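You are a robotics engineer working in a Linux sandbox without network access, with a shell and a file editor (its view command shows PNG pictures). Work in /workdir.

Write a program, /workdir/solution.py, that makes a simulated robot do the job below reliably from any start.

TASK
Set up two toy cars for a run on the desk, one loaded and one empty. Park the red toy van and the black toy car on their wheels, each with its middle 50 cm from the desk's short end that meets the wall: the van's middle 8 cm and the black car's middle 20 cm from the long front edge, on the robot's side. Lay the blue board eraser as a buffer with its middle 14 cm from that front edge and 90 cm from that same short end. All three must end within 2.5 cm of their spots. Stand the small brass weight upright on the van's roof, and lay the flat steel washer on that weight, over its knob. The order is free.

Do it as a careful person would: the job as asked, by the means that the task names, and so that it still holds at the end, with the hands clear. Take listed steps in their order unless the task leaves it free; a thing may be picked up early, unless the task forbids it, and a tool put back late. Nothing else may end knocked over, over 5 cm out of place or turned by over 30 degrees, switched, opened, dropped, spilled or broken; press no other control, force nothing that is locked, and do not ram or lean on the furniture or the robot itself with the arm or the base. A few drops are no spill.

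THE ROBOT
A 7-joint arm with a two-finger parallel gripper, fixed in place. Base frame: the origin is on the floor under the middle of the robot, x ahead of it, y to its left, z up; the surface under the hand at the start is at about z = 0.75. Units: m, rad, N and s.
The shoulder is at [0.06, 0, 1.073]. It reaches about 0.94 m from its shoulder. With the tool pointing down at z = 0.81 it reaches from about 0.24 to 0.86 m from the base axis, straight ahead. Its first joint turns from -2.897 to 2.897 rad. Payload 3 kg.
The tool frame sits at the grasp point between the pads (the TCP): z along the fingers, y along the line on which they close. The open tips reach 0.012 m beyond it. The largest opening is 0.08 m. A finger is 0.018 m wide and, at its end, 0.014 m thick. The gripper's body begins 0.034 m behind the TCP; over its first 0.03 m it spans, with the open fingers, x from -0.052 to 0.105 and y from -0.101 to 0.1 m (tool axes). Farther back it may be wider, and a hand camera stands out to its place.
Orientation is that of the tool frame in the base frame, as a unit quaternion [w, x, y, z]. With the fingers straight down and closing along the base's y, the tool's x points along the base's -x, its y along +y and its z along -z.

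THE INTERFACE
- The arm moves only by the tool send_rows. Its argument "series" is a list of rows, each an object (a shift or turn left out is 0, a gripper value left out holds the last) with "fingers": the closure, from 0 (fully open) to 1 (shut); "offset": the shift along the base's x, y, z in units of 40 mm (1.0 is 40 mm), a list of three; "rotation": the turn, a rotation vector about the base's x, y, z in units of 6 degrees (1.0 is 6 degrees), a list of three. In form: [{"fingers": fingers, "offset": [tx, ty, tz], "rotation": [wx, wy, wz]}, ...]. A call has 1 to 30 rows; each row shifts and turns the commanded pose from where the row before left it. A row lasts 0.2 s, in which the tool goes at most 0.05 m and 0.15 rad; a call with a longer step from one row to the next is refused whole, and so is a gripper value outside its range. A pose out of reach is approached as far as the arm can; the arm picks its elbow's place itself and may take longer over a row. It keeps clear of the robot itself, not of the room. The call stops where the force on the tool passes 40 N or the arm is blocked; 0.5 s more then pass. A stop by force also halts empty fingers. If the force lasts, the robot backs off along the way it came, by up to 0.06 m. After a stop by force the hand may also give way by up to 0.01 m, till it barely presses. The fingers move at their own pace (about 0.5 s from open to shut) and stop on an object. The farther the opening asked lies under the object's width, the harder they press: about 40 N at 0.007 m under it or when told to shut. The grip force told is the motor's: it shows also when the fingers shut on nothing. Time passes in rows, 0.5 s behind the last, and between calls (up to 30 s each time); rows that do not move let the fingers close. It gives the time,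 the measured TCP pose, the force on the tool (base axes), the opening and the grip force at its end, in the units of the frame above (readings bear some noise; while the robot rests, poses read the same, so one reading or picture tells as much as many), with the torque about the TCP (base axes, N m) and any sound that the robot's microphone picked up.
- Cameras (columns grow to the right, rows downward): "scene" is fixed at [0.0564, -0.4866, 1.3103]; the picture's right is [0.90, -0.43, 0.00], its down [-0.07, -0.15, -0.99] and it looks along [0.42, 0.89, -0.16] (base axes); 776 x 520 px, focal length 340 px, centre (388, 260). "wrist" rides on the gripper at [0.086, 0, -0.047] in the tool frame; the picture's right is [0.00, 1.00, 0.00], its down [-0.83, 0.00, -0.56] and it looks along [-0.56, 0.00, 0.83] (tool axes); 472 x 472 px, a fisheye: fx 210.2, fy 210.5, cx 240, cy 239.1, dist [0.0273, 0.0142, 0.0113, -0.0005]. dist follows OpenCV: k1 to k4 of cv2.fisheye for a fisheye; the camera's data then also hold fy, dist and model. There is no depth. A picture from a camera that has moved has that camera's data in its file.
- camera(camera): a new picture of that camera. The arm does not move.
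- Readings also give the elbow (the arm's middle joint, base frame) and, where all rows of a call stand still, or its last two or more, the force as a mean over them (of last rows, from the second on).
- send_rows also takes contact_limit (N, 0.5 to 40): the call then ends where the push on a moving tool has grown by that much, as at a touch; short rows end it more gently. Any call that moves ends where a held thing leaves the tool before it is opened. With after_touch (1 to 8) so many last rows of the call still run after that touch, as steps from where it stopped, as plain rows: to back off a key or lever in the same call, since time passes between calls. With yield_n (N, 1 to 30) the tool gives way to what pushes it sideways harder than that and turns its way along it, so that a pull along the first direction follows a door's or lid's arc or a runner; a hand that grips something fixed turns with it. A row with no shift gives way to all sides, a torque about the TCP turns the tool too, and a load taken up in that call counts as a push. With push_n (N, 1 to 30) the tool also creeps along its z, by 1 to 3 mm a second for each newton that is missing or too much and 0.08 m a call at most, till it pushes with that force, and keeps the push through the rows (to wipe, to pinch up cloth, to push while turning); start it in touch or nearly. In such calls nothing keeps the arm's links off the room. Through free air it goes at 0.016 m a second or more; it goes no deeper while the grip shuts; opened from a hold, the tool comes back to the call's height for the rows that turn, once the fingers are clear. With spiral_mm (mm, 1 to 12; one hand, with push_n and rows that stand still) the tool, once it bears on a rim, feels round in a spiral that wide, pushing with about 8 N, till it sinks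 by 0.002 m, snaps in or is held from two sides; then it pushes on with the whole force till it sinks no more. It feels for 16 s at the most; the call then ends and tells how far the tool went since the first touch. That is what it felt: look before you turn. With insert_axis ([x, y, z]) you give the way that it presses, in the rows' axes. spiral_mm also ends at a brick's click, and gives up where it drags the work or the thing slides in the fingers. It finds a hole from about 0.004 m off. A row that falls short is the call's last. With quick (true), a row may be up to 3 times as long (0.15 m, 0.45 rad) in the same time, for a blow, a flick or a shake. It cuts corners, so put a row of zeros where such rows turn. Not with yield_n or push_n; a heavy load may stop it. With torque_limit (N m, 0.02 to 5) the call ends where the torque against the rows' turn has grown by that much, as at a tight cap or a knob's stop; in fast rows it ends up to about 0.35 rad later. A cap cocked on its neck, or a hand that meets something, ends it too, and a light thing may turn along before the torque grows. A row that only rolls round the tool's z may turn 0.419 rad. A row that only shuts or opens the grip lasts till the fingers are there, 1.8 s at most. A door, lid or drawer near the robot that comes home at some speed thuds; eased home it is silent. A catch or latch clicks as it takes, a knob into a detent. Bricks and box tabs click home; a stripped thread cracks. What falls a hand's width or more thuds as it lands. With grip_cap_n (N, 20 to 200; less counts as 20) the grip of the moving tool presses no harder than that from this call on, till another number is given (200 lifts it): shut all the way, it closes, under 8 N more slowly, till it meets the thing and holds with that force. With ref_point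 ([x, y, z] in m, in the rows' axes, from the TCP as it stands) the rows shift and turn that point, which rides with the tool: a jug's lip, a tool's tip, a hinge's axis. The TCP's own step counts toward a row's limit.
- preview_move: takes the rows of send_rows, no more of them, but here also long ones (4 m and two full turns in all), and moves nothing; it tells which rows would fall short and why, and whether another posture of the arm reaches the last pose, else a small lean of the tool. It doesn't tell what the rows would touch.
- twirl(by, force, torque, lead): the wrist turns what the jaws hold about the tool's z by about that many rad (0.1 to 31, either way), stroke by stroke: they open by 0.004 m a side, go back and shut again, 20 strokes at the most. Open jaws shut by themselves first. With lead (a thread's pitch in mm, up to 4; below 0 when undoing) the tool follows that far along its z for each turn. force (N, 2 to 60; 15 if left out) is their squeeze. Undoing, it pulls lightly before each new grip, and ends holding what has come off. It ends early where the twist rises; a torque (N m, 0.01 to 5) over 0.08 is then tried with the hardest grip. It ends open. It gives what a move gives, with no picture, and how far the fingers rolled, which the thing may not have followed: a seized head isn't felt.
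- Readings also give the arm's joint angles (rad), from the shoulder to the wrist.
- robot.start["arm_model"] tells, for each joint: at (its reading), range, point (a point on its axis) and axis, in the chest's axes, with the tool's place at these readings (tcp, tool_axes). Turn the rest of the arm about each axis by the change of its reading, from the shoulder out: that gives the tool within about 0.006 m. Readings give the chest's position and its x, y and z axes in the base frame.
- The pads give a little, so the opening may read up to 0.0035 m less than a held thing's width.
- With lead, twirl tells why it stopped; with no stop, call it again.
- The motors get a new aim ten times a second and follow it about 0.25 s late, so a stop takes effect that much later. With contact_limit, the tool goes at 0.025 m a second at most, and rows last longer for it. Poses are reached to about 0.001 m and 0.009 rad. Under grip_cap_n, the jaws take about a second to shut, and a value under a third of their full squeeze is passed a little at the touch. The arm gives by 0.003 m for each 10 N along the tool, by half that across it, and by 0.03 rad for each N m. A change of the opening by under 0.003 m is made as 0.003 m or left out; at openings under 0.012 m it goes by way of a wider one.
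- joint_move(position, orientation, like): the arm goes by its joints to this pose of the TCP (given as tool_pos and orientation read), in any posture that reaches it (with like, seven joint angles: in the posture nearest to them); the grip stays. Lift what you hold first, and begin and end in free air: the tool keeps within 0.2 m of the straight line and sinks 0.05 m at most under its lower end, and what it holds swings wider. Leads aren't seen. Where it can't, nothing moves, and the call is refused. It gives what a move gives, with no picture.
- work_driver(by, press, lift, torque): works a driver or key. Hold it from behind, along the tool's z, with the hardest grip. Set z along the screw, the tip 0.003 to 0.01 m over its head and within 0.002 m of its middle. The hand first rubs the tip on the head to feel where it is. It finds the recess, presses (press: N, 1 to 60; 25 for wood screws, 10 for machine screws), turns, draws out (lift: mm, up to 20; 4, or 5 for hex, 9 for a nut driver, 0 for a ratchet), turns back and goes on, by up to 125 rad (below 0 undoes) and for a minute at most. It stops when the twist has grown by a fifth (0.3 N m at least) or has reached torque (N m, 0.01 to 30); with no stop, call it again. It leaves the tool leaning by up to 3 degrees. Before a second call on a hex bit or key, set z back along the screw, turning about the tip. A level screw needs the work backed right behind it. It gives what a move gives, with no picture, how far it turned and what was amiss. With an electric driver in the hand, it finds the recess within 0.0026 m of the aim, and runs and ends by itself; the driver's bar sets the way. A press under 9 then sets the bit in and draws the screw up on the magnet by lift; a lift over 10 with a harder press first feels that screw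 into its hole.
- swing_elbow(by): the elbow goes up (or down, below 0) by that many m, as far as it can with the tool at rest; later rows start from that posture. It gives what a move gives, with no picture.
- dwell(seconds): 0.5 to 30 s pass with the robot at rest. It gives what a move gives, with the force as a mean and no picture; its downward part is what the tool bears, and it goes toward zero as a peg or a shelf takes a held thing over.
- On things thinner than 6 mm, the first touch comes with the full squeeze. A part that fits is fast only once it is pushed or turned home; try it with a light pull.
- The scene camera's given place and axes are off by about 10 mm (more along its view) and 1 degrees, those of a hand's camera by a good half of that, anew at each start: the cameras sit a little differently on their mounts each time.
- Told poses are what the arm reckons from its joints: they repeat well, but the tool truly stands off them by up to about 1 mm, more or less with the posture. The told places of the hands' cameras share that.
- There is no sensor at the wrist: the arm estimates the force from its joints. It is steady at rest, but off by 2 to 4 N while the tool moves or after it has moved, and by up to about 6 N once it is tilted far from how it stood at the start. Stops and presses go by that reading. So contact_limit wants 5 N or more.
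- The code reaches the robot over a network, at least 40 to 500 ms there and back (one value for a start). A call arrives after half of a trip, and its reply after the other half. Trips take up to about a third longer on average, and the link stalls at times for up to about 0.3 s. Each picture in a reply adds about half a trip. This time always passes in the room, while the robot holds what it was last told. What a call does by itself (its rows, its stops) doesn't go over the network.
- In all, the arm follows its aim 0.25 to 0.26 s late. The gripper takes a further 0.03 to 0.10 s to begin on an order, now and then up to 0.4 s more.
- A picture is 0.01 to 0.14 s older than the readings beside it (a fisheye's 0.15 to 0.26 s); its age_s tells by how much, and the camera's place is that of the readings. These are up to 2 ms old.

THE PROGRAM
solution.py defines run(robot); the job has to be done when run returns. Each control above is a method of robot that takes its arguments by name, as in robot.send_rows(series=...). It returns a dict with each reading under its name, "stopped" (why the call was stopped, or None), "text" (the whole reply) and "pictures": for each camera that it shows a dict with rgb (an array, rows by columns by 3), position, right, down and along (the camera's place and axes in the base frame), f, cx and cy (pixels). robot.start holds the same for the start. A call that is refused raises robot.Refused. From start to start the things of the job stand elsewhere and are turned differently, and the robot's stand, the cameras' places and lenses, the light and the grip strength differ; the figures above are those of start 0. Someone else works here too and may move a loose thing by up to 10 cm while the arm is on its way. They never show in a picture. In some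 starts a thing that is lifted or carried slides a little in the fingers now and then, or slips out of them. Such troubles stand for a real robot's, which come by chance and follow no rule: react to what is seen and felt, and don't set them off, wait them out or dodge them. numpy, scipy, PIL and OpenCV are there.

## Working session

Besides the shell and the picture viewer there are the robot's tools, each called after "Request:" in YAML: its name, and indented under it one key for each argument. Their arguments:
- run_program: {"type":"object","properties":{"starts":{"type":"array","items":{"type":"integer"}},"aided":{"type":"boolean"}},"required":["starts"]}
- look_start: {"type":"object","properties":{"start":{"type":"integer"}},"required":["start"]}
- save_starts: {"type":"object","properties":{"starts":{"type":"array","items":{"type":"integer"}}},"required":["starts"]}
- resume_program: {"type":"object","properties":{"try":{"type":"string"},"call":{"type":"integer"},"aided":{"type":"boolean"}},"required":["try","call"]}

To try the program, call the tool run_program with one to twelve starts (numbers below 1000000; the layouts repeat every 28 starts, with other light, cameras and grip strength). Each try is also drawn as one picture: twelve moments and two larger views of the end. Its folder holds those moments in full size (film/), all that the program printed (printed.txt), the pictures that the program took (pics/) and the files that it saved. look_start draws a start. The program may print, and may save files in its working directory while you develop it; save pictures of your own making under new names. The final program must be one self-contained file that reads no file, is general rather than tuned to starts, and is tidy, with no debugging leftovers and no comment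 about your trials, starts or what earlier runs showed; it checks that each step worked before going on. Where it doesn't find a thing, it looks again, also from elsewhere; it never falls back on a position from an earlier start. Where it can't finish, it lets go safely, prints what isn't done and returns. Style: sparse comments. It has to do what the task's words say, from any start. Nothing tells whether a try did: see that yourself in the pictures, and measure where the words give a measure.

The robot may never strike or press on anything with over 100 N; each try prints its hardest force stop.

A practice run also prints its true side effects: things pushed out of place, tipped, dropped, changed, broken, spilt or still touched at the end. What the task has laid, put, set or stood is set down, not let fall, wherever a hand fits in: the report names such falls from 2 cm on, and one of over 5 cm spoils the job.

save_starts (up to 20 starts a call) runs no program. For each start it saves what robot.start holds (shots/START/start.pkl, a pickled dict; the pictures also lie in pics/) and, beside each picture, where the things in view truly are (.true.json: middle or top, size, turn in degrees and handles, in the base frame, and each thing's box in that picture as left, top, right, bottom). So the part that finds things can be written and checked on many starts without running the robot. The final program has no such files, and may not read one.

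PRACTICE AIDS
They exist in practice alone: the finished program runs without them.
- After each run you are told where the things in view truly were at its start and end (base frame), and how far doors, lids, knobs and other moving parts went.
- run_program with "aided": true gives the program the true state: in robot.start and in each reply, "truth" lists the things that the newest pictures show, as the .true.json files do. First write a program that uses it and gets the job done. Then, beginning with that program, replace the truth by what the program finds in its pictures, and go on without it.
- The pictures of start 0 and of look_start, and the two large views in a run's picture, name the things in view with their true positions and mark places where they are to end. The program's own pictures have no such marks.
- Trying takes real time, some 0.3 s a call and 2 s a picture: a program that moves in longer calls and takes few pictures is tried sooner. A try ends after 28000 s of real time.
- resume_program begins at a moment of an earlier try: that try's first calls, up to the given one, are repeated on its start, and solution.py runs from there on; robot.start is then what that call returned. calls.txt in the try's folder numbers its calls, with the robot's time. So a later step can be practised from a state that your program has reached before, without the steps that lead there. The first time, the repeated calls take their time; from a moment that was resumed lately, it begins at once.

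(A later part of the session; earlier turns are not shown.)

View /workdir/tmp/w.png

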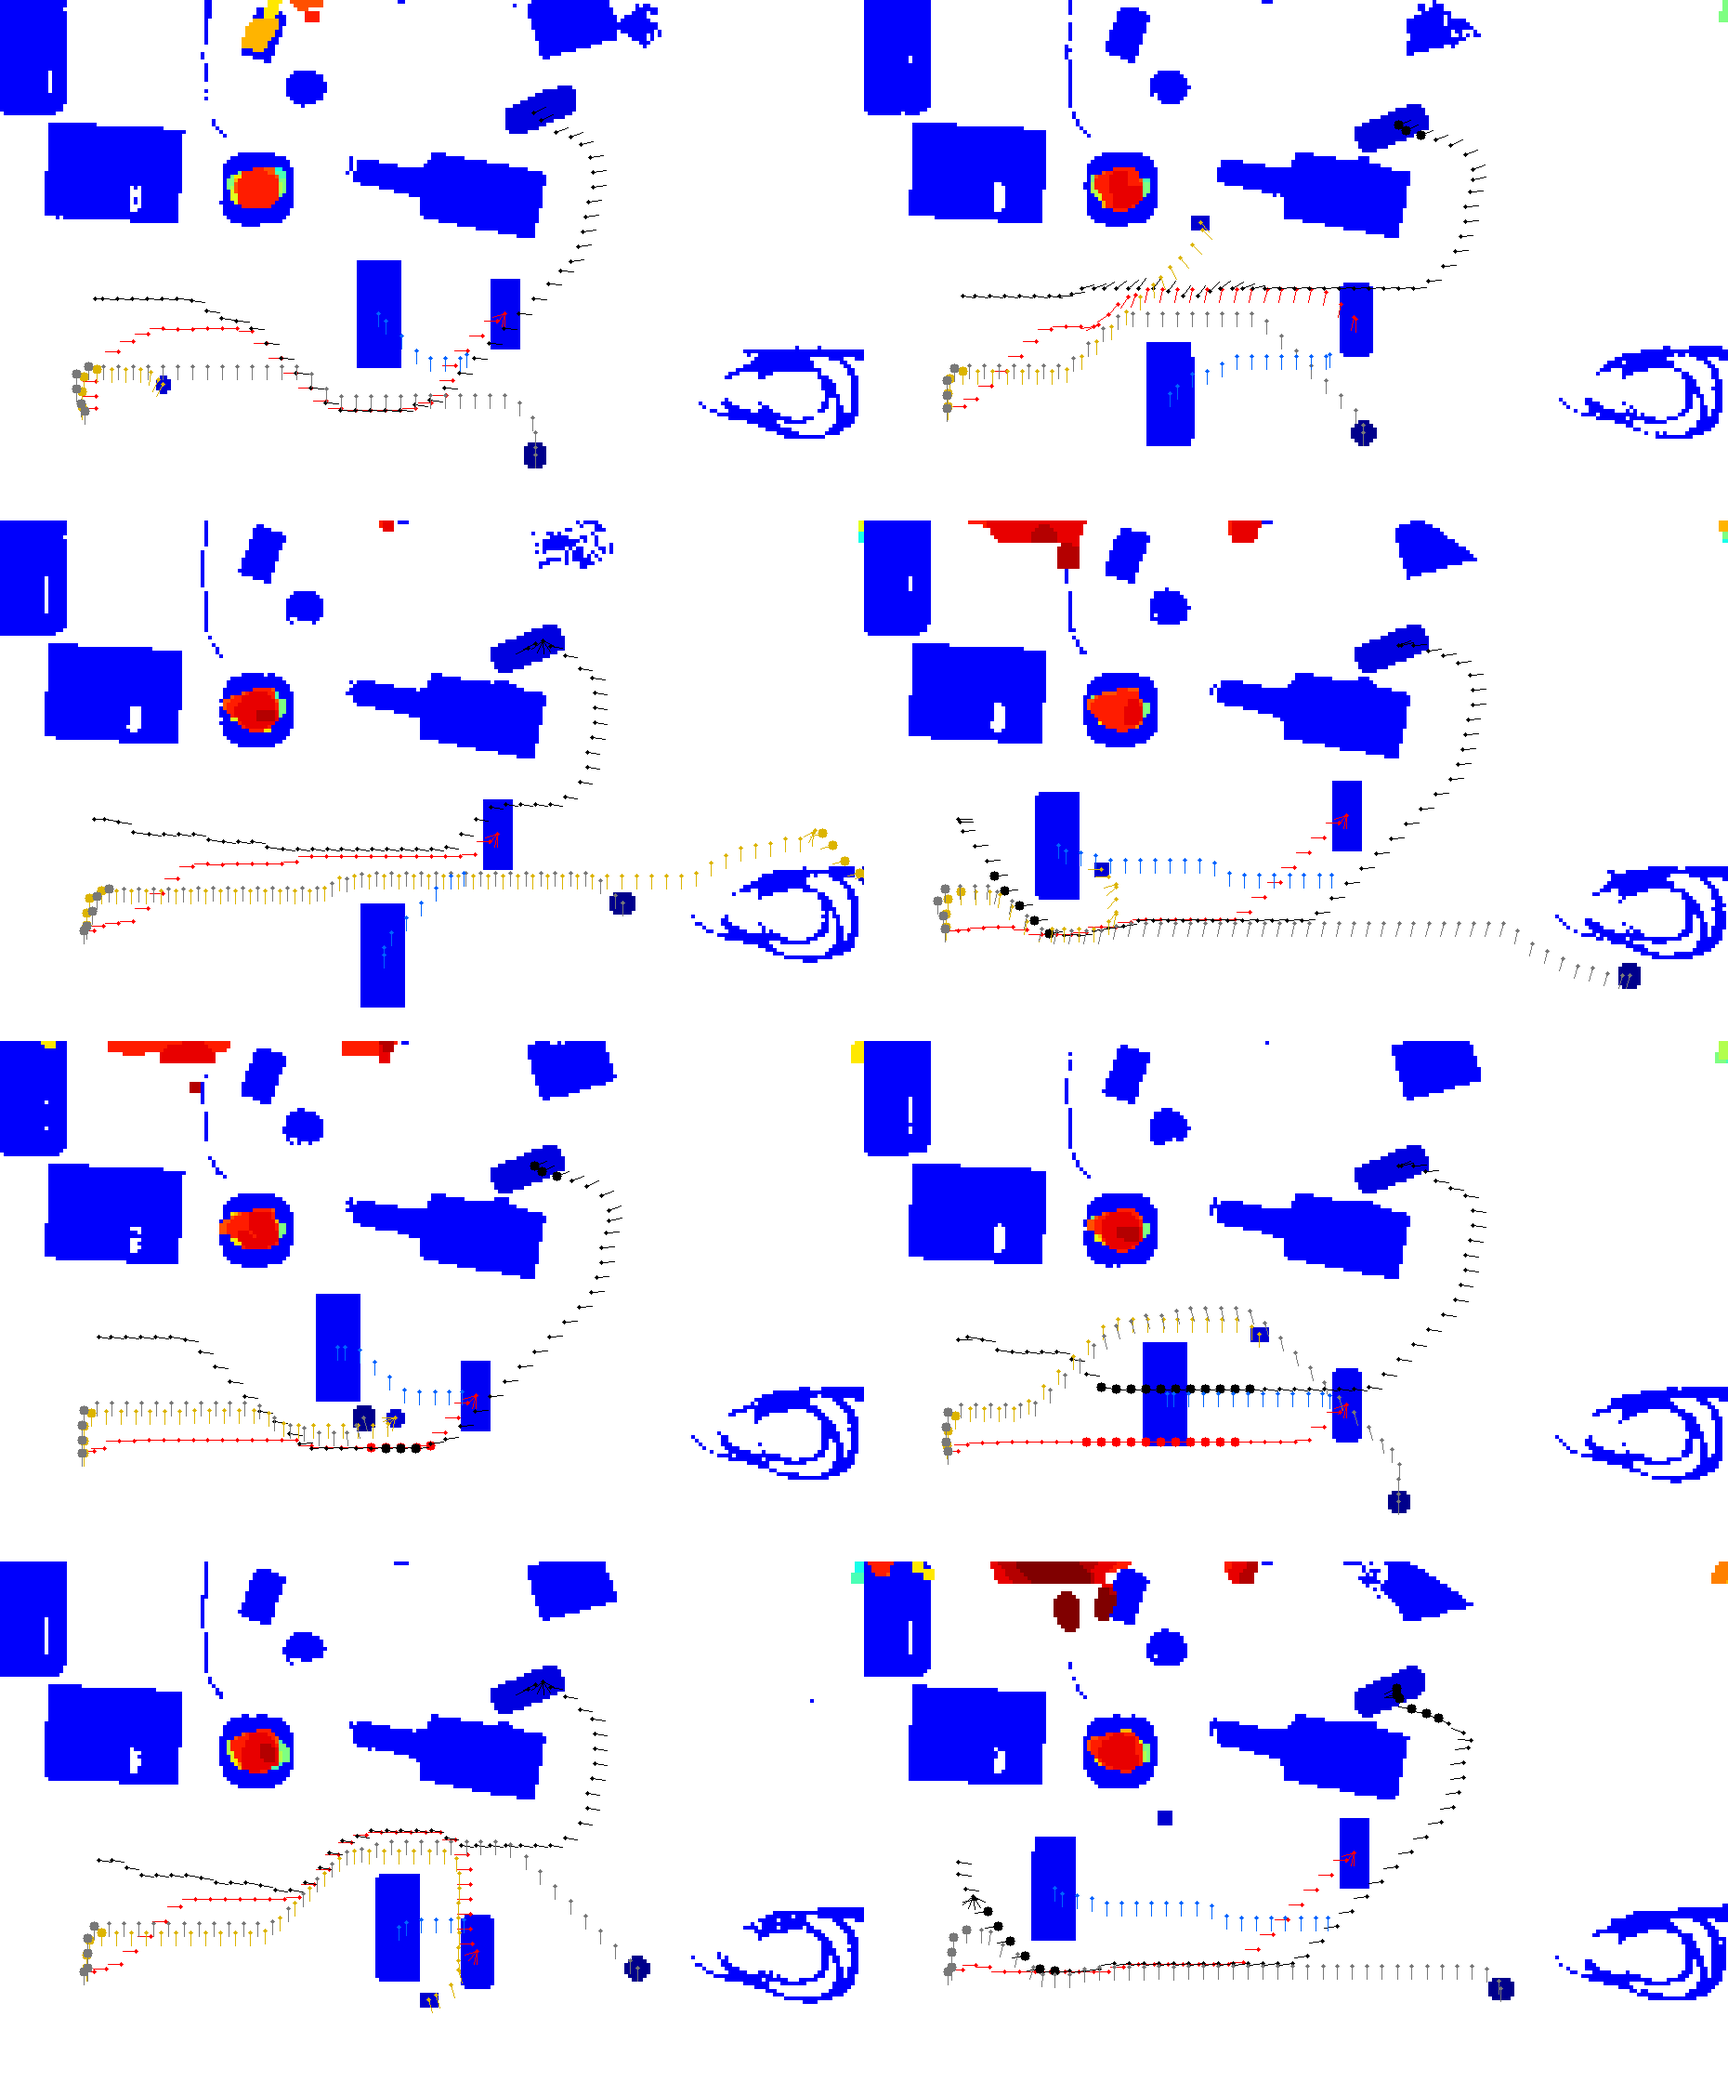

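```bash
cd /workdir && ls && wc -l src/*.py && cat mk.sh && cat src/a_view.py src/b_desk.py
```

```text
dev.py
devhook.py
exp_t.py
mk.sh
pics
proto1.py
proto2.py
proto3.py
runs
shots
solution.py
src
start0
t_cal.py
t_crop.py
t_cue.py
t_desk.py
t_fit.py
t_fuse.py
t_hand.py
t_lens.py
t_ov.py
t_pad.py
t_pose.py
t_room.py
t_route.py
t_shape.py
t_spot.py
t_stack.py
tmp
  204 src/a_view.py
   55 src/b_desk.py
   78 src/c_spot.py
  138 src/d_fit.py
  135 src/e_room.py
   78 src/f_arm.py
  381 src/g_job.py
 1069 total
#!/bin/bash
# mk.sh [dev]
python - "$@" <<'P'
import glob,sys
s='\n\n'.join(open(f).read() for f in sorted(glob.glob('/workdir/src/*.py')))
for a in sys.argv[1:]: s+=open('/workdir/'+('devhook.py' if a=='dev' else a)).read()
open('/workdir/solution.py','w').write(s); compile(s,'solution.py','exec'); print(len(s.splitlines()),'lines')
P
import itertools

import cv2
import numpy as np
from scipy import ndimage
from scipy.optimize import least_squares, minimize
from scipy.sparse import csr_matrix
from scipy.sparse.csgraph import dijkstra
from scipy.spatial.transform import Rotation

TOP = 0.75
TIP = 0.012
LENS = np.array([0.0857, 0.0, -0.0467])


def heading(deg):
    return np.array([np.cos(np.radians(deg)), np.sin(np.radians(deg))])


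def bearing(vec):
    return float(np.degrees(np.arctan2(vec[1], vec[0])))


def wrap(deg, about=0.0, period=360.0):
    return (deg - about + period / 2) % period - period / 2 + about


def spin(deg):
    return Rotation.from_euler("z", deg, degrees=True).as_matrix()


def attitude(yaw, tilt=0.0):
    """Tool axes: the camera looks toward `yaw`, and `tilt` leans the hand that way."""
    return Rotation.from_euler("ZY", [yaw, tilt], degrees=True).as_matrix() @ np.diag([-1.0, 1.0, -1.0])


def from_quaternion(q):
    return Rotation.from_quat([q[1], q[2], q[3], q[0]]).as_matrix()


def corners(xs, ys, zs):
    return np.array(list(itertools.product(xs, ys, zs)), float)


def lifted(xy, z):
    xy = np.asarray(xy, float)
    return np.concatenate([xy, np.broadcast_to(z, xy.shape[:-1])[..., None]], -1)


def blur(image, sigma):
    return cv2.GaussianBlur(image, (0, 0), sigma)


def ramp(x, zero, one):
    return np.clip((x - zero) / (one - zero), 0, 1)


def grid(centre, half_x, half_y, step, yaw=0.0):
    """Points of a level raster; columns run along `yaw`."""
    nx, ny = round(half_x / step), round(half_y / step)
    a, b = np.meshgrid(np.arange(-nx, nx + 1) * step, np.arange(-ny, ny + 1) * step)
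    return np.asarray(centre[:2]) + a[..., None] * heading(yaw) + b[..., None] * heading(yaw + 90)


class View:
    """A wrist picture. `mount` is the shared correction of the camera's place and turn."""

    def __init__(self, picture, reading, mount, shift):
        self.rgb = blur(picture["rgb"].astype(np.float32), 0.6)
        self.focal = np.array([picture["f"], picture["fy"]])
        self.centre = np.array([picture["cx"], picture["cy"]])
        self.dist = np.asarray(picture["dist"], float)
        axes = np.array([picture["right"], picture["down"], picture["along"]]).T
        self.told_axes = Rotation.from_matrix(axes).as_matrix()
        self.told_place = picture["position"] + shift
        self.mount = mount
        self.tcp = np.array(reading["tool_pos"])
        self.tool = from_quaternion(reading["orientation"])
        self.opening = reading["gripper_width"]
        self.clear = self.find_clear()
        self.classify()

    def pose(self, mount=None):
        mount = self.mount if mount is None else mount
        return (self.told_place + self.told_axes @ mount[:3],
                self.told_axes @ Rotation.from_rotvec(mount[3:]).as_matrix())

    def distort(self, angle):
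        return angle * (1 + angle ** 2 * np.polyval(self.dist[::-1], angle ** 2))

    def project(self, points):
        place, axes = self.pose()
        d = (points - place) @ axes
        r = np.maximum(np.hypot(d[..., 0], d[..., 1]), 1e-9)
        scale = self.distort(np.arctan2(r, d[..., 2])) / r
        return (self.centre + self.focal * d[..., :2] * scale[..., None]).astype(np.float32)

    def rays(self, pixels):
        d = (pixels - self.centre) / self.focal
        r = np.maximum(np.linalg.norm(d, axis=-1), 1e-9)
        angles = np.linspace(0, 1.6, 800)
        angle = np.interp(r, self.distort(angles), angles)
        return lifted(d * (np.sin(angle) / r)[..., None], np.cos(angle))

    def land(self, rays, z=TOP, mount=None):
        place, axes = self.pose(mount)
        d = rays @ axes.T
        return place[:2] + d[..., :2] * ((z - place[2]) / np.minimum(d[..., 2], -1e-3))[..., None]

    def sample(self, image, points):
        px = self.project(points)
        return cv2.remap(image, px[..., 0], px[..., 1], cv2.INTER_LINEAR)

    def find_clear(self):
        """1 where the picture shows the room, 0 on the hand and outside the lens's circle."""
        rows, cols = self.rgb.shape[:2]
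        mask = np.zeros((rows, cols), np.uint8)
        cv2.circle(mask, tuple(int(c) for c in self.centre), int(1.12 * self.focal[0]), 1, -1)
        mask[:3] = mask[:, :3] = mask[:, -3:] = 0
        pad = 0.002 if self.mount.any() else 0.009
        for side in (-1, 1):
            inner = self.opening / 2 - pad
            finger = np.vstack([
                corners([-0.009 - pad, 0.009 + pad], side * (inner + np.array([0, 0.015 + 2 * pad])), [TIP + pad, -0.008]),
                corners([-0.011 - pad, 0.011 + pad], side * (inner + np.array([0, 0.030 + 2 * pad])), [-0.022, -0.036])])
            outline = cv2.convexHull(self.project(self.tcp + finger @ self.tool.T))
            cv2.fillConvexPoly(mask, outline.astype(np.int32), 0)
        edge = corners([0.022], np.linspace(-0.11, 0.11, 23), [-0.034 + pad])
        line = self.project(self.tcp + edge @ self.tool.T)
        cv2.fillPoly(mask, [np.vstack([line, [cols, line[-1, 1]], [cols, rows], [0, rows], [0, line[0, 1]]]).astype(np.int32)], 0)
        return mask.astype(np.float32)

    def classify(self):
        """Colours are taken relative to the desk's wood, which evens out light and colour cast."""
        log = np.log(self.rgb + 8)
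        red, blue = log[..., 0] - log[..., 1], log[..., 1] - log[..., 2]
        usable = (self.clear > 0) & (self.rgb.max(-1) < 250) & (self.rgb[..., 0] > 90)
        woody = usable & (red > 0.08) & (red < 0.42) & (blue > 0.08) & (blue < 0.45)
        wood = np.median(log[woody], 0) if woody.sum() > 500 else np.log([208.0, 170.0, 136.0])
        self.log = log
        self.light = log[..., 1] - wood[1]
        self.red = red - (wood[0] - wood[1])
        self.yellow = blue - (wood[1] - wood[2])
        self.warmth = ((self.rgb[..., 0] - self.rgb[..., 2]) / (np.exp(wood[0]) - np.exp(wood[2]))).astype(np.float32)
        self.plain = (ramp(np.abs(self.red - 0.0), 0.3, 0.2) * ramp(np.abs(self.yellow), 0.4, 0.3)
                      * ramp(self.light, -0.7, -0.5)).astype(np.float32)


def grain(view, points, step):
    """The fine pattern of the desk's top in a raster, and where it can be trusted."""
    ok = view.sample(view.clear * view.plain, lifted(points, TOP)) > 0.9
    place = view.pose()[0]
    ok &= np.linalg.norm(points - place[:2], axis=-1) < 1.3 * (place[2] - TOP)
    ok = cv2.erode(ok.astype(np.uint8), np.ones((7, 7), np.uint8)) > 0
    grey = view.sample(view.log.mean(-1), lifted(points, TOP))
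    fine = blur(grey, 0.0008 / step) - blur(grey, 0.0035 / step)
    return fine / np.sqrt(blur(fine * fine, 0.012 / step) + 1e-5), ok


def match_patches(a, b, size, search):
    """Pixel pairs that show the same wood, each with the sharpness of its match."""
    (fine_a, ok_a), (fine_b, ok_b) = a, b
    whole = cv2.erode((ok_a & ok_b).astype(np.uint8), np.ones((2 * size + 1,) * 2, np.uint8))
    far = size + search
    found = []
    for r, c in np.argwhere(whole[far:-far:size, far:-far:size]) * size + far:
        score = cv2.matchTemplate(fine_b[r - far:r + far + 1, c - far:c + far + 1],
                                  fine_a[r - size:r + size + 1, c - size:c + size + 1], cv2.TM_CCOEFF_NORMED)
        _, best, _, (i, j) = cv2.minMaxLoc(score)
        if best < 0.4 or min(i, j) == 0 or max(i, j) == 2 * search:
            continue
        s = score[j - 1:j + 2, i - 1:i + 2]
        cross = (s[0, 2] + s[2, 0] - s[0, 0] - s[2, 2]) / 4
        curve = np.array([[2 * s[1, 1] - s[1, 0] - s[1, 2], cross], [cross, 2 * s[1, 1] - s[0, 1] - s[2, 1]]])
        values, vectors = np.linalg.eigh(curve)
        if values[0] > 1e-4:
            shift = np.linalg.solve(curve, [(s[1, 2] - s[1, 0]) / 2, (s[2, 1] - s[0, 1]) / 2])
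            weight = vectors * np.sqrt(values / values[1]) @ vectors.T * best
            found.append(([c, r], [c + i - search, r + j - search] + np.clip(shift, -1, 1), weight))
    return found


def calibrate(views, points, step, on_top):
    """Find how the camera sits on its mount from the wood seen with the hand turned different ways."""
    mount = views[0].mount
    spread = np.array([0.006] * 3 + [0.012] * 3)
    origin, along, across = points[0, 0], points[0, 1] - points[0, 0], points[1, 0] - points[0, 0]
    for size, search, scale in ((24, 26, 0.003), (18, 8, 0.001), (14, 3, 0.0004), (14, 3, 0.0003)):
        rasters = [(fine, ok & on_top) for fine, ok in (grain(v, points, step) for v in views)]
        pairs = []
        for i, j in itertools.combinations(range(len(views)), 2):
            found = match_patches(rasters[i], rasters[j], size, search)
            if found:
                at_i, at_j, weight = (np.array(x) for x in zip(*found))
                rays = [views[k].rays(views[k].project(lifted(origin + at[:, :1] * along + at[:, 1:] * across, TOP)))
                        for k, at in ((i, at_i), (j, at_j))]
                pairs.append((views[i], views[j], *rays, weight @ np.array([along, across]) / step))

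        def misfit(m):
            gaps = [np.einsum("nij,nj->ni", w, a.land(ra, TOP, m) - b.land(rb, TOP, m)).ravel()
                    for a, b, ra, rb, w in pairs]
            return np.concatenate(gaps + [m / spread * scale])

        mount[:] = least_squares(misfit, mount, loss="cauchy", f_scale=scale, x_scale=spread).x
class Desk:
    """Desk coordinates: u from the end at the wall, v from the front edge."""

    def __init__(self, corner, yaw):
        self.corner, self.yaw = np.asarray(corner, float), yaw
        self.axes = np.array([heading(yaw), heading(yaw + 90)])

    def point(self, u, v):
        return self.corner + np.array([u, v]) @ self.axes

    def coords(self, xy):
        return (np.asarray(xy)[..., :2] - self.corner) @ self.axes.T


def warmth_map(views, points, z):
    total, weight = 0, 0
    for view in views:
        place = view.pose()[0]
        slant = np.linalg.norm(points - place[:2], axis=-1) / (place[2] - z)
        w = (view.sample(view.clear, lifted(points, z)) > 0.99) * (slant < 2) / (0.3 + slant ** 2) ** 2
        total = total + w * np.clip(view.sample(view.warmth, lifted(points, z)), 0, 1.3)
        weight = weight + w
    return np.where(weight > 0, total / np.maximum(weight, 1e-9), np.nan)


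def rise(warmth, width, least):
    """For each row of a raster, how much more like wood the rows after it are than those before."""
    step = ndimage.correlate1d(warmth, np.r_[-np.ones(width), 0, np.ones(width)] / width, axis=0, cval=np.nan, mode="constant")
    seen = np.isfinite(step).sum(1)
    return np.nansum(step, 1) / np.maximum(seen, least)


def find_front_edge(views, near=None):
    """The desk's long edge as (direction along it, distance from the base axis, strength)."""
    step = 0.004 if near is None else 0.001
    yaws = np.arange(-150, -20, 1.5) if near is None else near[0] + np.arange(-2.4, 2.5, 0.15)
    middle, half = (0.45, 0.32) if near is None else (near[1], 0.04)
    best = (0, 0, -1)
    for yaw in yaws:
        points = grid(middle * heading(yaw + 90), 0.6, 0.01, 0.01, yaw)[1] + \
            np.arange(-half, half, step)[:, None, None] * heading(yaw + 90)
        score = rise(warmth_map(views, points, TOP - 0.011), 4, 50)
        if score.max() > best[2]:
            best = (float(yaw), middle - half + step * score.argmax(), float(score.max()))
    return best


def find_end(views, yaw, distance):
    """The desk's end on the robot's left as (place along the front edge, strength)."""
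    places = np.arange(-1.0, -0.1, 0.002)
    across = np.arange(0.03, 0.26, 0.005)
    points = places[:, None, None] * heading(yaw) + (distance + across)[None, :, None] * heading(yaw + 90)
    warmth = warmth_map(views, points, TOP - 0.006)
    score = np.minimum(rise(warmth, 3, 30), rise(warmth, 25, 30) + 0.2)
    return float(places[score.argmax()]), float(score.max())
```

```bash
cd /workdir && cat src/c_spot.py src/d_fit.py
```

```text
VAN, CAR, ERASER, WEIGHT, WASHER = "red van", "black car", "eraser", "brass weight", "washer"
SIZE = {VAN: (0.076, 0.030, 0.024), CAR: (0.076, 0.030, 0.020), ERASER: (0.110, 0.045, 0.028),
        WEIGHT: (0.016, 0.016, 0.0167), WASHER: (0.024, 0.024, 0.0025)}
ROUND = (WEIGHT, WASHER)


def likeness(view, name):
    """For each pixel, how well its colour suits the thing."""
    if name == VAN:
        return ramp(view.red, 0.2, 0.55)
    if name == ERASER:
        return ramp(view.red, -0.35, -0.6) * ramp(view.yellow, -0.25, -0.45)
    if name == WEIGHT:
        return ramp(view.yellow, 0.1, 0.5) * ramp(view.red, 0.4, 0.2)
    grey = ramp(view.warmth, 0.75, 0.2)
    if name == WASHER:
        return grey
    tinted = np.maximum(ramp(view.yellow, -0.42, -0.58), ramp(view.red, 0.3, 0.6))
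    return grey * (0.3 + 0.7 * ramp(view.light, -0.3, -0.8)) * (1 - tinted)


def fuse(views, images, points, z, most=1.6):
    """The images laid on a level raster, steep sights counting most; NaN where none sees it."""
    total, weight = 0, 0
    for view, image in zip(views, images):
        place = view.pose()[0]
        slant = np.linalg.norm(points - place[:2], axis=-1) / (place[2] - z)
        value, clear = np.moveaxis(view.sample(np.dstack([image, view.clear]).astype(np.float32), lifted(points, z)), -1, 0)
        w = (clear > 0.99) * (slant < most) / (0.5 + slant ** 2) ** 2
        total, weight = total + w * value, weight + w
    return np.where(weight > 0, total / np.maximum(weight, 1e-9), np.nan).astype(np.float32)


def average(image, region):
    return cv2.filter2D(image, -1, (region / region.sum()).astype(np.float32), borderType=cv2.BORDER_REPLICATE)


def match_block(image, step, length, width, yaw):
    a, b = np.moveaxis(grid([0, 0], 0.07, 0.07, step, -yaw), -1, 0)
    inside = (np.abs(a) < length / 2 - 0.002) & (np.abs(b) < width / 2 - 0.002)
    halves = [average(image, inside & (a * s >= 0)) for s in (-1, 1)]
    sides = [average(image, (np.abs(a) < length / 2) & (np.abs(b * s - width / 2 - 0.007) < 0.004)) for s in (-1, 1)]
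    ends = average(image, (np.abs(np.abs(a) - length / 2 - 0.007) < 0.004) & (np.abs(b) < width / 2))
    return (np.minimum(*halves) + sum(halves)) / 3 - 0.5 * np.maximum(*sides) - 0.25 * sum(sides) - 0.5 * ends


def match_round(image, step, name):
    a, b = np.moveaxis(grid([0, 0], 0.022, 0.022, step), -1, 0)
    r = np.hypot(a, b)
    sectors = [a * x + b * y > 0.7 * r for x, y in map(heading, range(0, 360, 45))]
    if name == WEIGHT:
        around = np.sort([average(image, s & (r > 0.012) & (r < 0.02)) for s in sectors], 0)
        return average(image, r < 0.0075) - 0.7 * around[-1] - 0.7 * around[-3]
    ring = np.array([average(image, s & (r > 0.0075) & (r < 0.011)) for s in sectors])
    around = np.array([average(image, s & (r > 0.0135) & (r < 0.017)) for s in sectors])
    return np.minimum(ring.min(0) - average(image, r < 0.005), np.sort(ring - around, 0)[2])


def spot(name, views, points, allowed, floor=TOP):
    """The likeliest places for the thing on a raster, each as (place, yaw, score)."""
    along = points[0, 1] - points[0, 0]
    step = np.linalg.norm(along)
    level = floor + (0.85 if name in (ERASER, WASHER) else 0.55) * SIZE[name][2]
    image = fuse(views, [likeness(v, name) for v in views], points, level)
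    seen = cv2.erode(np.isfinite(image).astype(np.uint8), np.ones((9, 9), np.uint8)) > 0
    image = np.nan_to_num(image)
    if name in ROUND:
        yaws, scores = [0], match_round(image, step, name)[None]
    else:
        yaws = np.arange(0, 180, 7.5)
        scores = np.array([match_block(image, step, *SIZE[name][:2], yaw) for yaw in yaws])
    best = np.where(allowed & seen, scores.max(0), -1)
    found = []
    for _ in range(3):
        at = np.unravel_index(best.argmax(), best.shape)
        found.append((points[at], yaws[scores[:, at[0], at[1]].argmax()] + bearing(along), float(best[at])))
        best[np.linalg.norm(points - points[at], axis=-1) < 0.04] = -1
    return found
def disc(radius, z):
    return lifted(radius * heading(np.arange(0, 360, 12)).T, z)


def slab(length, width, radius, z, shift=0.0):
    core = np.array([length / 2 - radius, width / 2 - radius])
    rim = heading(np.arange(0.1, 360, 14.99)).T
    sides = corners(np.linspace(-core[0], core[0], 9), [-width / 2, width / 2], [0])[:, :2]
    ends = corners([-length / 2, length / 2], np.linspace(-core[1], core[1], 5), [0])[:, :2]
    return lifted(np.vstack([np.sign(rim) * core + radius * rim, sides, ends]) + [shift, 0], z)


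# Convex parts about each thing's middle; -1 marks a hole.
SHAPE = {
    VAN: [(1, np.vstack([slab(0.073, 0.0255, 0.007, -0.009), slab(0.0755, 0.029, 0.007, -0.0037),
                         slab(0.036, 0.018, 0.003, 0.0115, -0.0135)]))],
    CAR: [(1, np.vstack([slab(0.074, 0.0273, 0.006, -0.007), slab(0.071, 0.0273, 0.006, 0.004),
                         slab(0.020, 0.020, 0.003, 0.0095)]))],
    ERASER: [(1, np.vstack([slab(0.109, 0.044, 0.002, -0.014), slab(0.109, 0.043, 0.006, 0.010)]))],
    WEIGHT: [(1, np.vstack([disc(0.0076, -0.0083), disc(0.0076, 0.0013)])),
             (1, np.vstack([disc(0.0051, 0.0054), disc(0.0043, 0.0077)]))],
    WASHER: [(1, np.vstack([disc(0.0119, -0.00125), disc(0.0119, 0.00125)])), (-1, disc(0.0062, 0.0006))],
}


class Thing:
    """A thing's pose: its middle, then yaw, pitch and roll in degrees."""

    def __init__(self, name, place, yaw=0.0, pitch=0.0, roll=0.0, score=0.0):
        self.name, self.score = name, score
        self.place = np.array(place, float)
        self.yaw, self.pitch, self.roll = yaw, pitch, roll
        self.axes = Rotation.from_euler("ZYX", [yaw, pitch, roll], degrees=True).as_matrix()
        self.xy = self.place[:2]
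        self.lean = float(np.degrees(np.arccos(np.clip(self.axes[2, 2], -1, 1))))

    def parts(self):
        return [(sign, self.place + points @ self.axes.T) for sign, points in SHAPE[self.name]]

    def points(self):
        return np.vstack([points for _, points in self.parts()])


def standing(name, xy, yaw=0.0, floor=TOP):
    return Thing(name, [*xy, floor + SIZE[name][2] / 2], yaw)


def silhouette(view, name):
    """High on the thing and low on what lies around it."""
    if name == WEIGHT:
        return ramp(view.yellow - 1.5 * np.clip(view.red, -0.2, 0.5), 0.0, 0.45)
    if name == WASHER:
        return ramp(-view.red - view.yellow, -0.15, 0.5)
    return np.maximum(ramp(0.5 * np.abs(view.red) - view.yellow, 0.05, 0.4), ramp(view.light, -0.5, -1.0))


def outline(view, points):
    """Evenly spaced pixels on a convex part's outline, their outward directions and the outline's length."""
    hull = cv2.convexHull(view.project(points))[:, 0]
    hull = np.vstack([hull, hull[:1]])
    run = np.r_[0, np.cumsum(np.linalg.norm(np.diff(hull, axis=0), axis=1))]
    marks = np.linspace(0, run[-1], 64, endpoint=False)
    line = np.stack([np.interp(marks, run, hull[:, k]) for k in (0, 1)], 1)
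    tangent = np.roll(line, -1, 0) - np.roll(line, 1, 0)
    return line, tangent[:, ::-1] * [1, -1] / np.maximum(np.linalg.norm(tangent, axis=1), 1e-6)[:, None], run[-1]


def outline_contrast(view, image, thing, swell=0.0):
    """How sharply the picture changes across the thing's outline."""
    parts = [(sign, *outline(view, points)) for sign, points in thing.parts()]
    total = weight = 0
    for sign, line, outward, length in parts:
        shown = np.full(len(line), length)
        for _, other, normals, _ in parts:
            if other is not line and sign > 0:
                shown *= ramp((line @ normals.T - (other * normals).sum(1)).max(1), -1.0, 1.0)
        px = line + (np.array([-4, -2, -1, 1, 2, 4]) + sign * swell)[:, None, None] * outward
        values = ndimage.map_coordinates(image, [px[..., 1], px[..., 0]], order=1, cval=np.nan)
        total += sign * shown @ np.nan_to_num(np.array([1, 2, 3, -3, -2, -1]) / 6 @ values)
        weight += shown.sum()
    return total / weight


def fit(guess, views, free):
    """Move the guess till its outline lies on the pictures' edges; `free` picks from x, y, z, yaw, pitch, roll."""
    images = [np.where(v.clear > 0, silhouette(v, guess.name), np.nan) for v in views]
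    start = np.r_[guess.place, guess.yaw, guess.pitch, guess.roll]
    units = np.diag([0.001, 0.001, 0.001, 3.0, 4.0, 4.0])[list(free)]

    def posed(x, score=0.0):
        state = start + x[:-1] @ units
        return Thing(guess.name, state[:3], *state[3:], score)

    def cost(x):
        thing = posed(x)
        return 0.01 * x[-1] ** 2 - np.mean([outline_contrast(v, image, thing, x[-1]) for v, image in zip(views, images)])

    seeds = [np.r_[a, b, np.zeros(len(free) - 1)] for a in range(-6, 7, 2) for b in range(-6, 7, 2)]
    x = min(seeds, key=cost)
    for size in (1.5, 0.7):
        simplex = np.vstack([x, x + size * np.eye(len(x))])
        best = minimize(cost, x, method="Nelder-Mead", options=dict(initial_simplex=simplex, xatol=0.03, fatol=1e-4))
        x = best.x
    return posed(x, -best.fun)


def mean_over(name, views, thing, xs, ys, z):
    """How well a patch, given in the thing's own axes, has the colour of `name`."""
    points = thing.place + corners(xs, ys, [z])[None] @ thing.axes.T
    return float(np.mean([v.sample(likeness(v, name), points) for v in views]))


def facing(van, views):
    """The same van with its yaw toward its bonnet: the windscreen is not red."""
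    ahead, behind = (mean_over(VAN, views, van, s * np.linspace(0.005, 0.013, 5), [-0.005, 0, 0.005], 0.009) for s in (1, -1))
    return van if ahead < behind else fit(standing(VAN, van.xy, van.yaw + 180), views, (0, 1, 3))


def on_van(van, xy):
    return van is not None and all(np.abs((xy - van.xy) @ van.axes[:2, :2]) < [0.036, 0.014])


def measure(name, xy, yaw, views, van):
    """The pose that best explains close pictures of a thing near `xy`."""
    if name == WASHER:
        if on_van(van, xy) or len(views) > 1:
            floors = (0.0, 0.02, 0.034) if on_van(van, xy) else (0.0,)
            guesses = [Thing(name, [*xy, TOP + z + 0.002], 0, *lean) for z in floors
                       for lean in ((0, 0), (25, 0), (-25, 0), (0, 25), (0, -25))]
            return max((fit(g, views, (0, 1, 2, 4, 5)) for g in guesses), key=lambda t: t.score)
        return fit(standing(name, xy), views, (0, 1))
    if name == WEIGHT:
        floor = TOP + SIZE[VAN][2] * on_van(van, xy)
        poses = [fit(standing(name, xy, 0, floor), views, (0, 1))]
        poses += [fit(Thing(name, [*xy, floor + 0.008], turn, 90), views, (0, 1, 3)) for turn in range(0, 360, 45)]
        return max(poses, key=lambda t: t.score)
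    thing = max((fit(standing(name, xy, yaw + turn), views, (0, 1, 3)) for turn in (-6, 0, 6)), key=lambda t: t.score)
    return facing(thing, views) if name == VAN else thing
```

```bash
cd /workdir && cat src/e_room.py src/f_arm.py
```

```text
CELL = 0.004
CLUTTER = 0.025
HEADROOM = 0.006
RIM = 0.032


def span(a, b, step):
    return np.linspace(a, b, int(np.ceil(abs(b - a) / step)) + 1)


def hand_points(opening):
    """Points on the underside of the hand, in tool axes."""
    parts = [corners([-0.032, 0, 0.032], span(-0.102, 0.102, 0.016), [-0.034]),
             corners([-0.032, 0.032], span(-0.102, 0.102, 0.03), [-0.07, -0.1]),
             corners(span(0.05, 0.105, 0.015), [-0.016, 0, 0.016], [-0.034]),
             corners([-0.052], span(-0.05, 0.05, 0.02), [-0.055, -0.1]),
             disc(0.05, -0.13)[::2], disc(0.085, -0.17)[::2]]
    for side in (-1, 1):
        parts.append(corners([-0.009, 0, 0.009], side * (opening / 2 + np.array([0, 0.007, 0.014])), [TIP]))
        parts.append(corners([-0.011, 0, 0.011], [side * (opening / 2 + 0.026)], [-0.015]))
    return np.vstack(parts)


def strain(place, yaw, tilt):
    """By how many metres a tool pose asks too much of the arm's length or of its last joint; 0 in reach."""
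    along = attitude(yaw, tilt)[:, 2]
    wrist = place - 0.207 * along
    radial = np.arctan2(wrist[..., 1], wrist[..., 0])
    arm = wrist - lifted(0.06 * np.stack([np.cos(radial), np.sin(radial)], -1), 1.073)
    length = np.hypot(arm @ along, np.linalg.norm(np.cross(arm, along), axis=-1) - 0.088)
    twist = np.abs(yaw - np.degrees(radial) - 45) - 160
    return np.maximum(length - 0.708, 0) + np.maximum(0.3 - length, 0) + 0.002 * np.maximum(twist, 0)


class Room:
    """Heights over the desk: its clutter as surveyed, and the job's things as last seen."""

    def __init__(self, desk, views):
        self.desk = desk
        self.points = grid(desk.point(0.76, 0.28), 0.76, 0.44, CELL, desk.yaw)
        self.origin = desk.coords(self.points[0, 0])
        self.u, self.v = np.moveaxis(desk.coords(self.points), -1, 0)
        wood = [ramp(np.abs(v.red), 0.2, 0.1) * ramp(np.abs(v.yellow), 0.3, 0.15) * v.plain for v in views]
        clutter = ~(fuse(views, wood, self.points, TOP + 0.003, 2.0) > 0.25) & (self.v > RIM + 0.004) & (self.u > 0.04)
        may_rise = ndimage.binary_dilation(clutter, iterations=3) | (self.v > 0.5)
        self.fixed = np.maximum(np.where(clutter, CLUTTER, -1), self.carve(views, may_rise)).astype(np.float32)

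    def carve(self, views, may_rise):
        """Tall things are dark: keep the places in the air that look dark from every side."""
        darks = [cv2.morphologyEx((v.light < -0.45).astype(np.float32), cv2.MORPH_CLOSE, np.ones((9, 9))) for v in views]
        levels = np.arange(0.05, 0.2, 0.01)
        solid = []
        for level in levels:
            seen = dark = 0
            for view, image in zip(views, darks):
                value, clear = np.moveaxis(view.sample(np.dstack([image, view.clear]), lifted(self.points, TOP + level)), -1, 0)
                seen, dark = seen + (clear > 0.99), dark + (clear > 0.99) * value
            solid.append((seen >= 3) & (dark > 0.85 * seen) & may_rise & (self.v > 0.1))
        solid = ndimage.binary_opening(np.array(solid), np.ones((3, 3, 3)))
        return np.where(solid, levels[:, None, None] + 0.01, -1).max(0)

    def erase(self, thing):
        """Take one of the job's things out of the fixed clutter."""
        self.fixed[self.footprint(thing, 0.005)] = -1
        clutter = self.fixed > 0
        self.fixed[self.footprint(thing, 0.014) & ~ndimage.binary_opening(clutter, np.ones((3, 3)))] = -1

    def cells(self, xy):
        at = np.rint((self.desk.coords(xy) - self.origin) / CELL).astype(int)
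        return np.clip(at[..., 1], 0, self.u.shape[0] - 1), np.clip(at[..., 0], 0, self.u.shape[1] - 1)

    def footprint(self, thing, margin=0.0):
        mask = np.zeros(self.u.shape, np.uint8)
        rows, cols = self.cells(thing.points())
        cv2.fillConvexPoly(mask, cv2.convexHull(np.stack([cols, rows], 1).astype(np.int32)), 1)
        return cv2.distanceTransform(1 - mask, cv2.DIST_L2, 5) * CELL <= margin

    def heights(self, things, margin):
        heights = self.fixed.copy()
        for thing in things:
            area = self.footprint(thing)
            heights[area] = np.maximum(heights[area], thing.points()[:, 2].max() - TOP)
        reach = np.linalg.norm(grid([0, 0], margin, margin, CELL), axis=-1) <= margin + CELL / 4
        return cv2.dilate(heights, reach.astype(np.uint8))

    def lift(self, heights, points):
        """How far these points would have to rise to clear everything."""
        return (heights[self.cells(points)] + HEADROOM - (points[..., 2] - TOP)).max(-1)

    def route(self, things, body, start, goal, tilt, least, rolls):
        """A low way for the hand and its load, as rows of x, y, lift and yaw; start and goal are (place, yaw)."""
        (place, yaw), (end, end_yaw) = start, goal
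        step = 2 * CELL
        here, there = self.desk.coords(place), self.desk.coords(end)
        low = np.floor((np.minimum(np.minimum(here, there) - 0.15, [9, 0.04]) - here) / step)
        high = np.ceil((np.maximum(here, there) + 0.15 - here) / step)
        lattice = here + step * np.stack(np.meshgrid(np.arange(low[0], high[0] + 1), np.arange(low[1], high[1] + 1)), -1)
        xy, v = self.desk.corner + lattice @ self.desk.axes, lattice[..., 1]
        turns = round((end_yaw - yaw) / 15)
        yaws = yaw + 15.0 * np.arange(min(turns, 0) - 6, max(turns, 0) + 7)
        maps = [np.pad(self.heights(things, margin), 100, mode="edge") for margin in (0.004, 0.016)]
        row, col = np.rint((lattice[0, 0] - self.origin)[::-1] / CELL).astype(int) + 100
        lifts = np.full((2, len(yaws), *v.shape), least)
        costs = np.zeros(lifts.shape[1:])
        for k, angle in enumerate(yaws):
            points = body @ attitude(angle, tilt).T
            shifts = np.rint(points[:, :2] @ self.desk.axes.T / CELL).astype(int) + [col, row]
            for (c, r), z in zip(shifts, points[:, 2] + place[2] - TOP):
                for lift, heights in zip(lifts[:, k], maps):
                    np.maximum(lift, heights[r:r + 2 * len(v):2, c:c + 2 * v.shape[1]:2] + HEADROOM - z, out=lift)
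            askew = abs(np.sin(np.radians(angle - self.desk.yaw))) * rolls
            costs[k] = 1 + askew + (6 + 6 * askew) * ramp(v, 0.085, 0.03) + 3000 * strain(lifted(xy, place[2]), angle, tilt)
        extra = (lifts - least) / 0.02
        costs += 4 * extra[0] + extra[0] ** 2 + 1.5 * extra[1]
        first = (6 - min(turns, 0), -int(low[1]), -int(low[0]))
        last = (first[0] + turns, *np.rint((there - lattice[0, 0])[::-1] / step).astype(int))
        k, r, c = cheapest_way(costs, first, last)
        way = np.column_stack([xy[r, c], ndimage.maximum_filter1d(lifts[0][k, r, c], 5), yaws[k]])
        way = np.vstack([way[:1], ndimage.uniform_filter1d(way, 3, axis=0), [*end[:2], way[-1, 2], end_yaw]])
        way[0, 2] = way[1, 2]
        return way


def cheapest_way(costs, first, last):
    """Indices of the cheapest chain of neighbouring cells through layers of cost."""
    index = np.arange(costs.size).reshape(costs.shape)
    links = [(index[:-1], index[1:], 1.5), (index[:, :-1], index[:, 1:], 1.0), (index[:, :, :-1], index[:, :, 1:], 1.0),
             (index[:, :-1, :-1], index[:, 1:, 1:], 1.42), (index[:, :-1, 1:], index[:, 1:, :-1], 1.42)]
    a, b, length = (np.concatenate([np.broadcast_to(link[i], link[0].shape).ravel() for link in links]) for i in range(3))
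    graph = csr_matrix((length * (costs.flat[a] + costs.flat[b]), (a, b)), (costs.size,) * 2)
    previous = dijkstra(graph, directed=False, indices=index[last], return_predecessors=True)[1]
    chain = [index[first]]
    while chain[-1] != index[last]:
        chain.append(previous[chain[-1]])
    return np.unravel_index(chain, costs.shape)
class Mishap(Exception):
    """A step went wrong; things have to be looked at anew."""


class Arm:
    """Every move starts from the measured pose. A pose is x, y, z, yaw and tilt."""

    def __init__(self, robot):
        self.robot = robot
        self.mount = np.zeros(6)
        self.shifts = []
        self.yaw = 0.0
        self.load = None
        self.note(robot.start)

    def note(self, reading):
        self.reading = reading
        self.place = np.array(reading["tool_pos"])
        self.axes = from_quaternion(reading["orientation"])
        self.opening = reading["gripper_width"]
        self.yaw = wrap(bearing(self.axes[:, 1]) - 90, self.yaw)
        self.tilt = float(np.degrees(np.arcsin(self.axes[2, 0])))
        self.pose = np.r_[self.place, self.yaw, self.tilt]

    def send(self, rows, **limits):
        self.note(self.robot.send_rows(series=rows, **limits))
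        stopped = self.reading["stopped"]
        if self.load and (abs(self.opening - self.load) > 0.0035 and self.load < 0.03 or self.opening < self.load / 2
                          or "left the tool" in (stopped or "")):
            raise Mishap("it slipped from the fingers")
        return not stopped

    def follow(self, poses, step=0.035, **limits):
        """Go through the poses; False where the arm was stopped."""
        path = [self.pose]
        for pose in poses:
            leg = pose - path[-1]
            count = max(1, int(np.ceil(max(np.linalg.norm(leg[:3]) / step, np.linalg.norm(leg[3:]) / 6.5))))
            path.extend(np.linspace(path[-1], pose, count + 1)[1:])
        path = np.array(path + [path[-1]])
        axes = Rotation.from_matrix([self.axes] + [attitude(*pose[3:]) for pose in path[1:]])
        turns = (axes[1:] * axes[:-1].inv()).as_rotvec(degrees=True)
        turns /= np.maximum(1, np.linalg.norm(turns, axis=1, keepdims=True) / 8.4)
        rows = [{"offset": (shift / 0.04).tolist(), "rotation": (turn / 6).tolist()}
                for shift, turn in zip(np.diff(path[:, :3], axis=0), turns)]
        return all(self.send(rows[k:k + 30], **limits) for k in range(0, len(rows), 30))

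    def move(self, *poses, step=0.035, **limits):
        if not self.follow(poses, step, **limits):
            raise Mishap("the arm was stopped")

    def settle(self, pose, within=0.0006):
        for _ in range(5):
            if np.linalg.norm(self.place[:2] - pose[:2]) < within and abs(self.yaw - pose[3]) < 1.5:
                break
            self.move(pose, step=0.005)
        if np.linalg.norm(self.place - pose[:3]) > 0.004:
            raise Mishap("the arm does not get there")

    def rise(self, by, step=0.01):
        self.move(self.pose + [0, 0, by, 0, 0], step=step)

    def lower(self, pose, step=0.001, force=5):
        """Go down with care; True where something was touched."""
        return not self.follow([pose], step, contact_limit=force)

    def grip(self, opening):
        self.load = None
        self.send([{"fingers": float(np.clip(1 - opening / 0.08, 0, 1))}, {}, {}])

    def raise_elbow(self):
        if abs(self.reading["joint angles"][2]) > 0.3:
            self.note(self.robot.swing_elbow(by=0.3))

    def look(self, picture=None):
        picture = picture or self.robot.camera(camera="wrist")["pictures"]["wrist"]
        self.shifts.append(self.place + self.axes @ LENS - picture["position"])
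        return View(picture, self.reading, self.mount, np.median(self.shifts[:12], 0))
```

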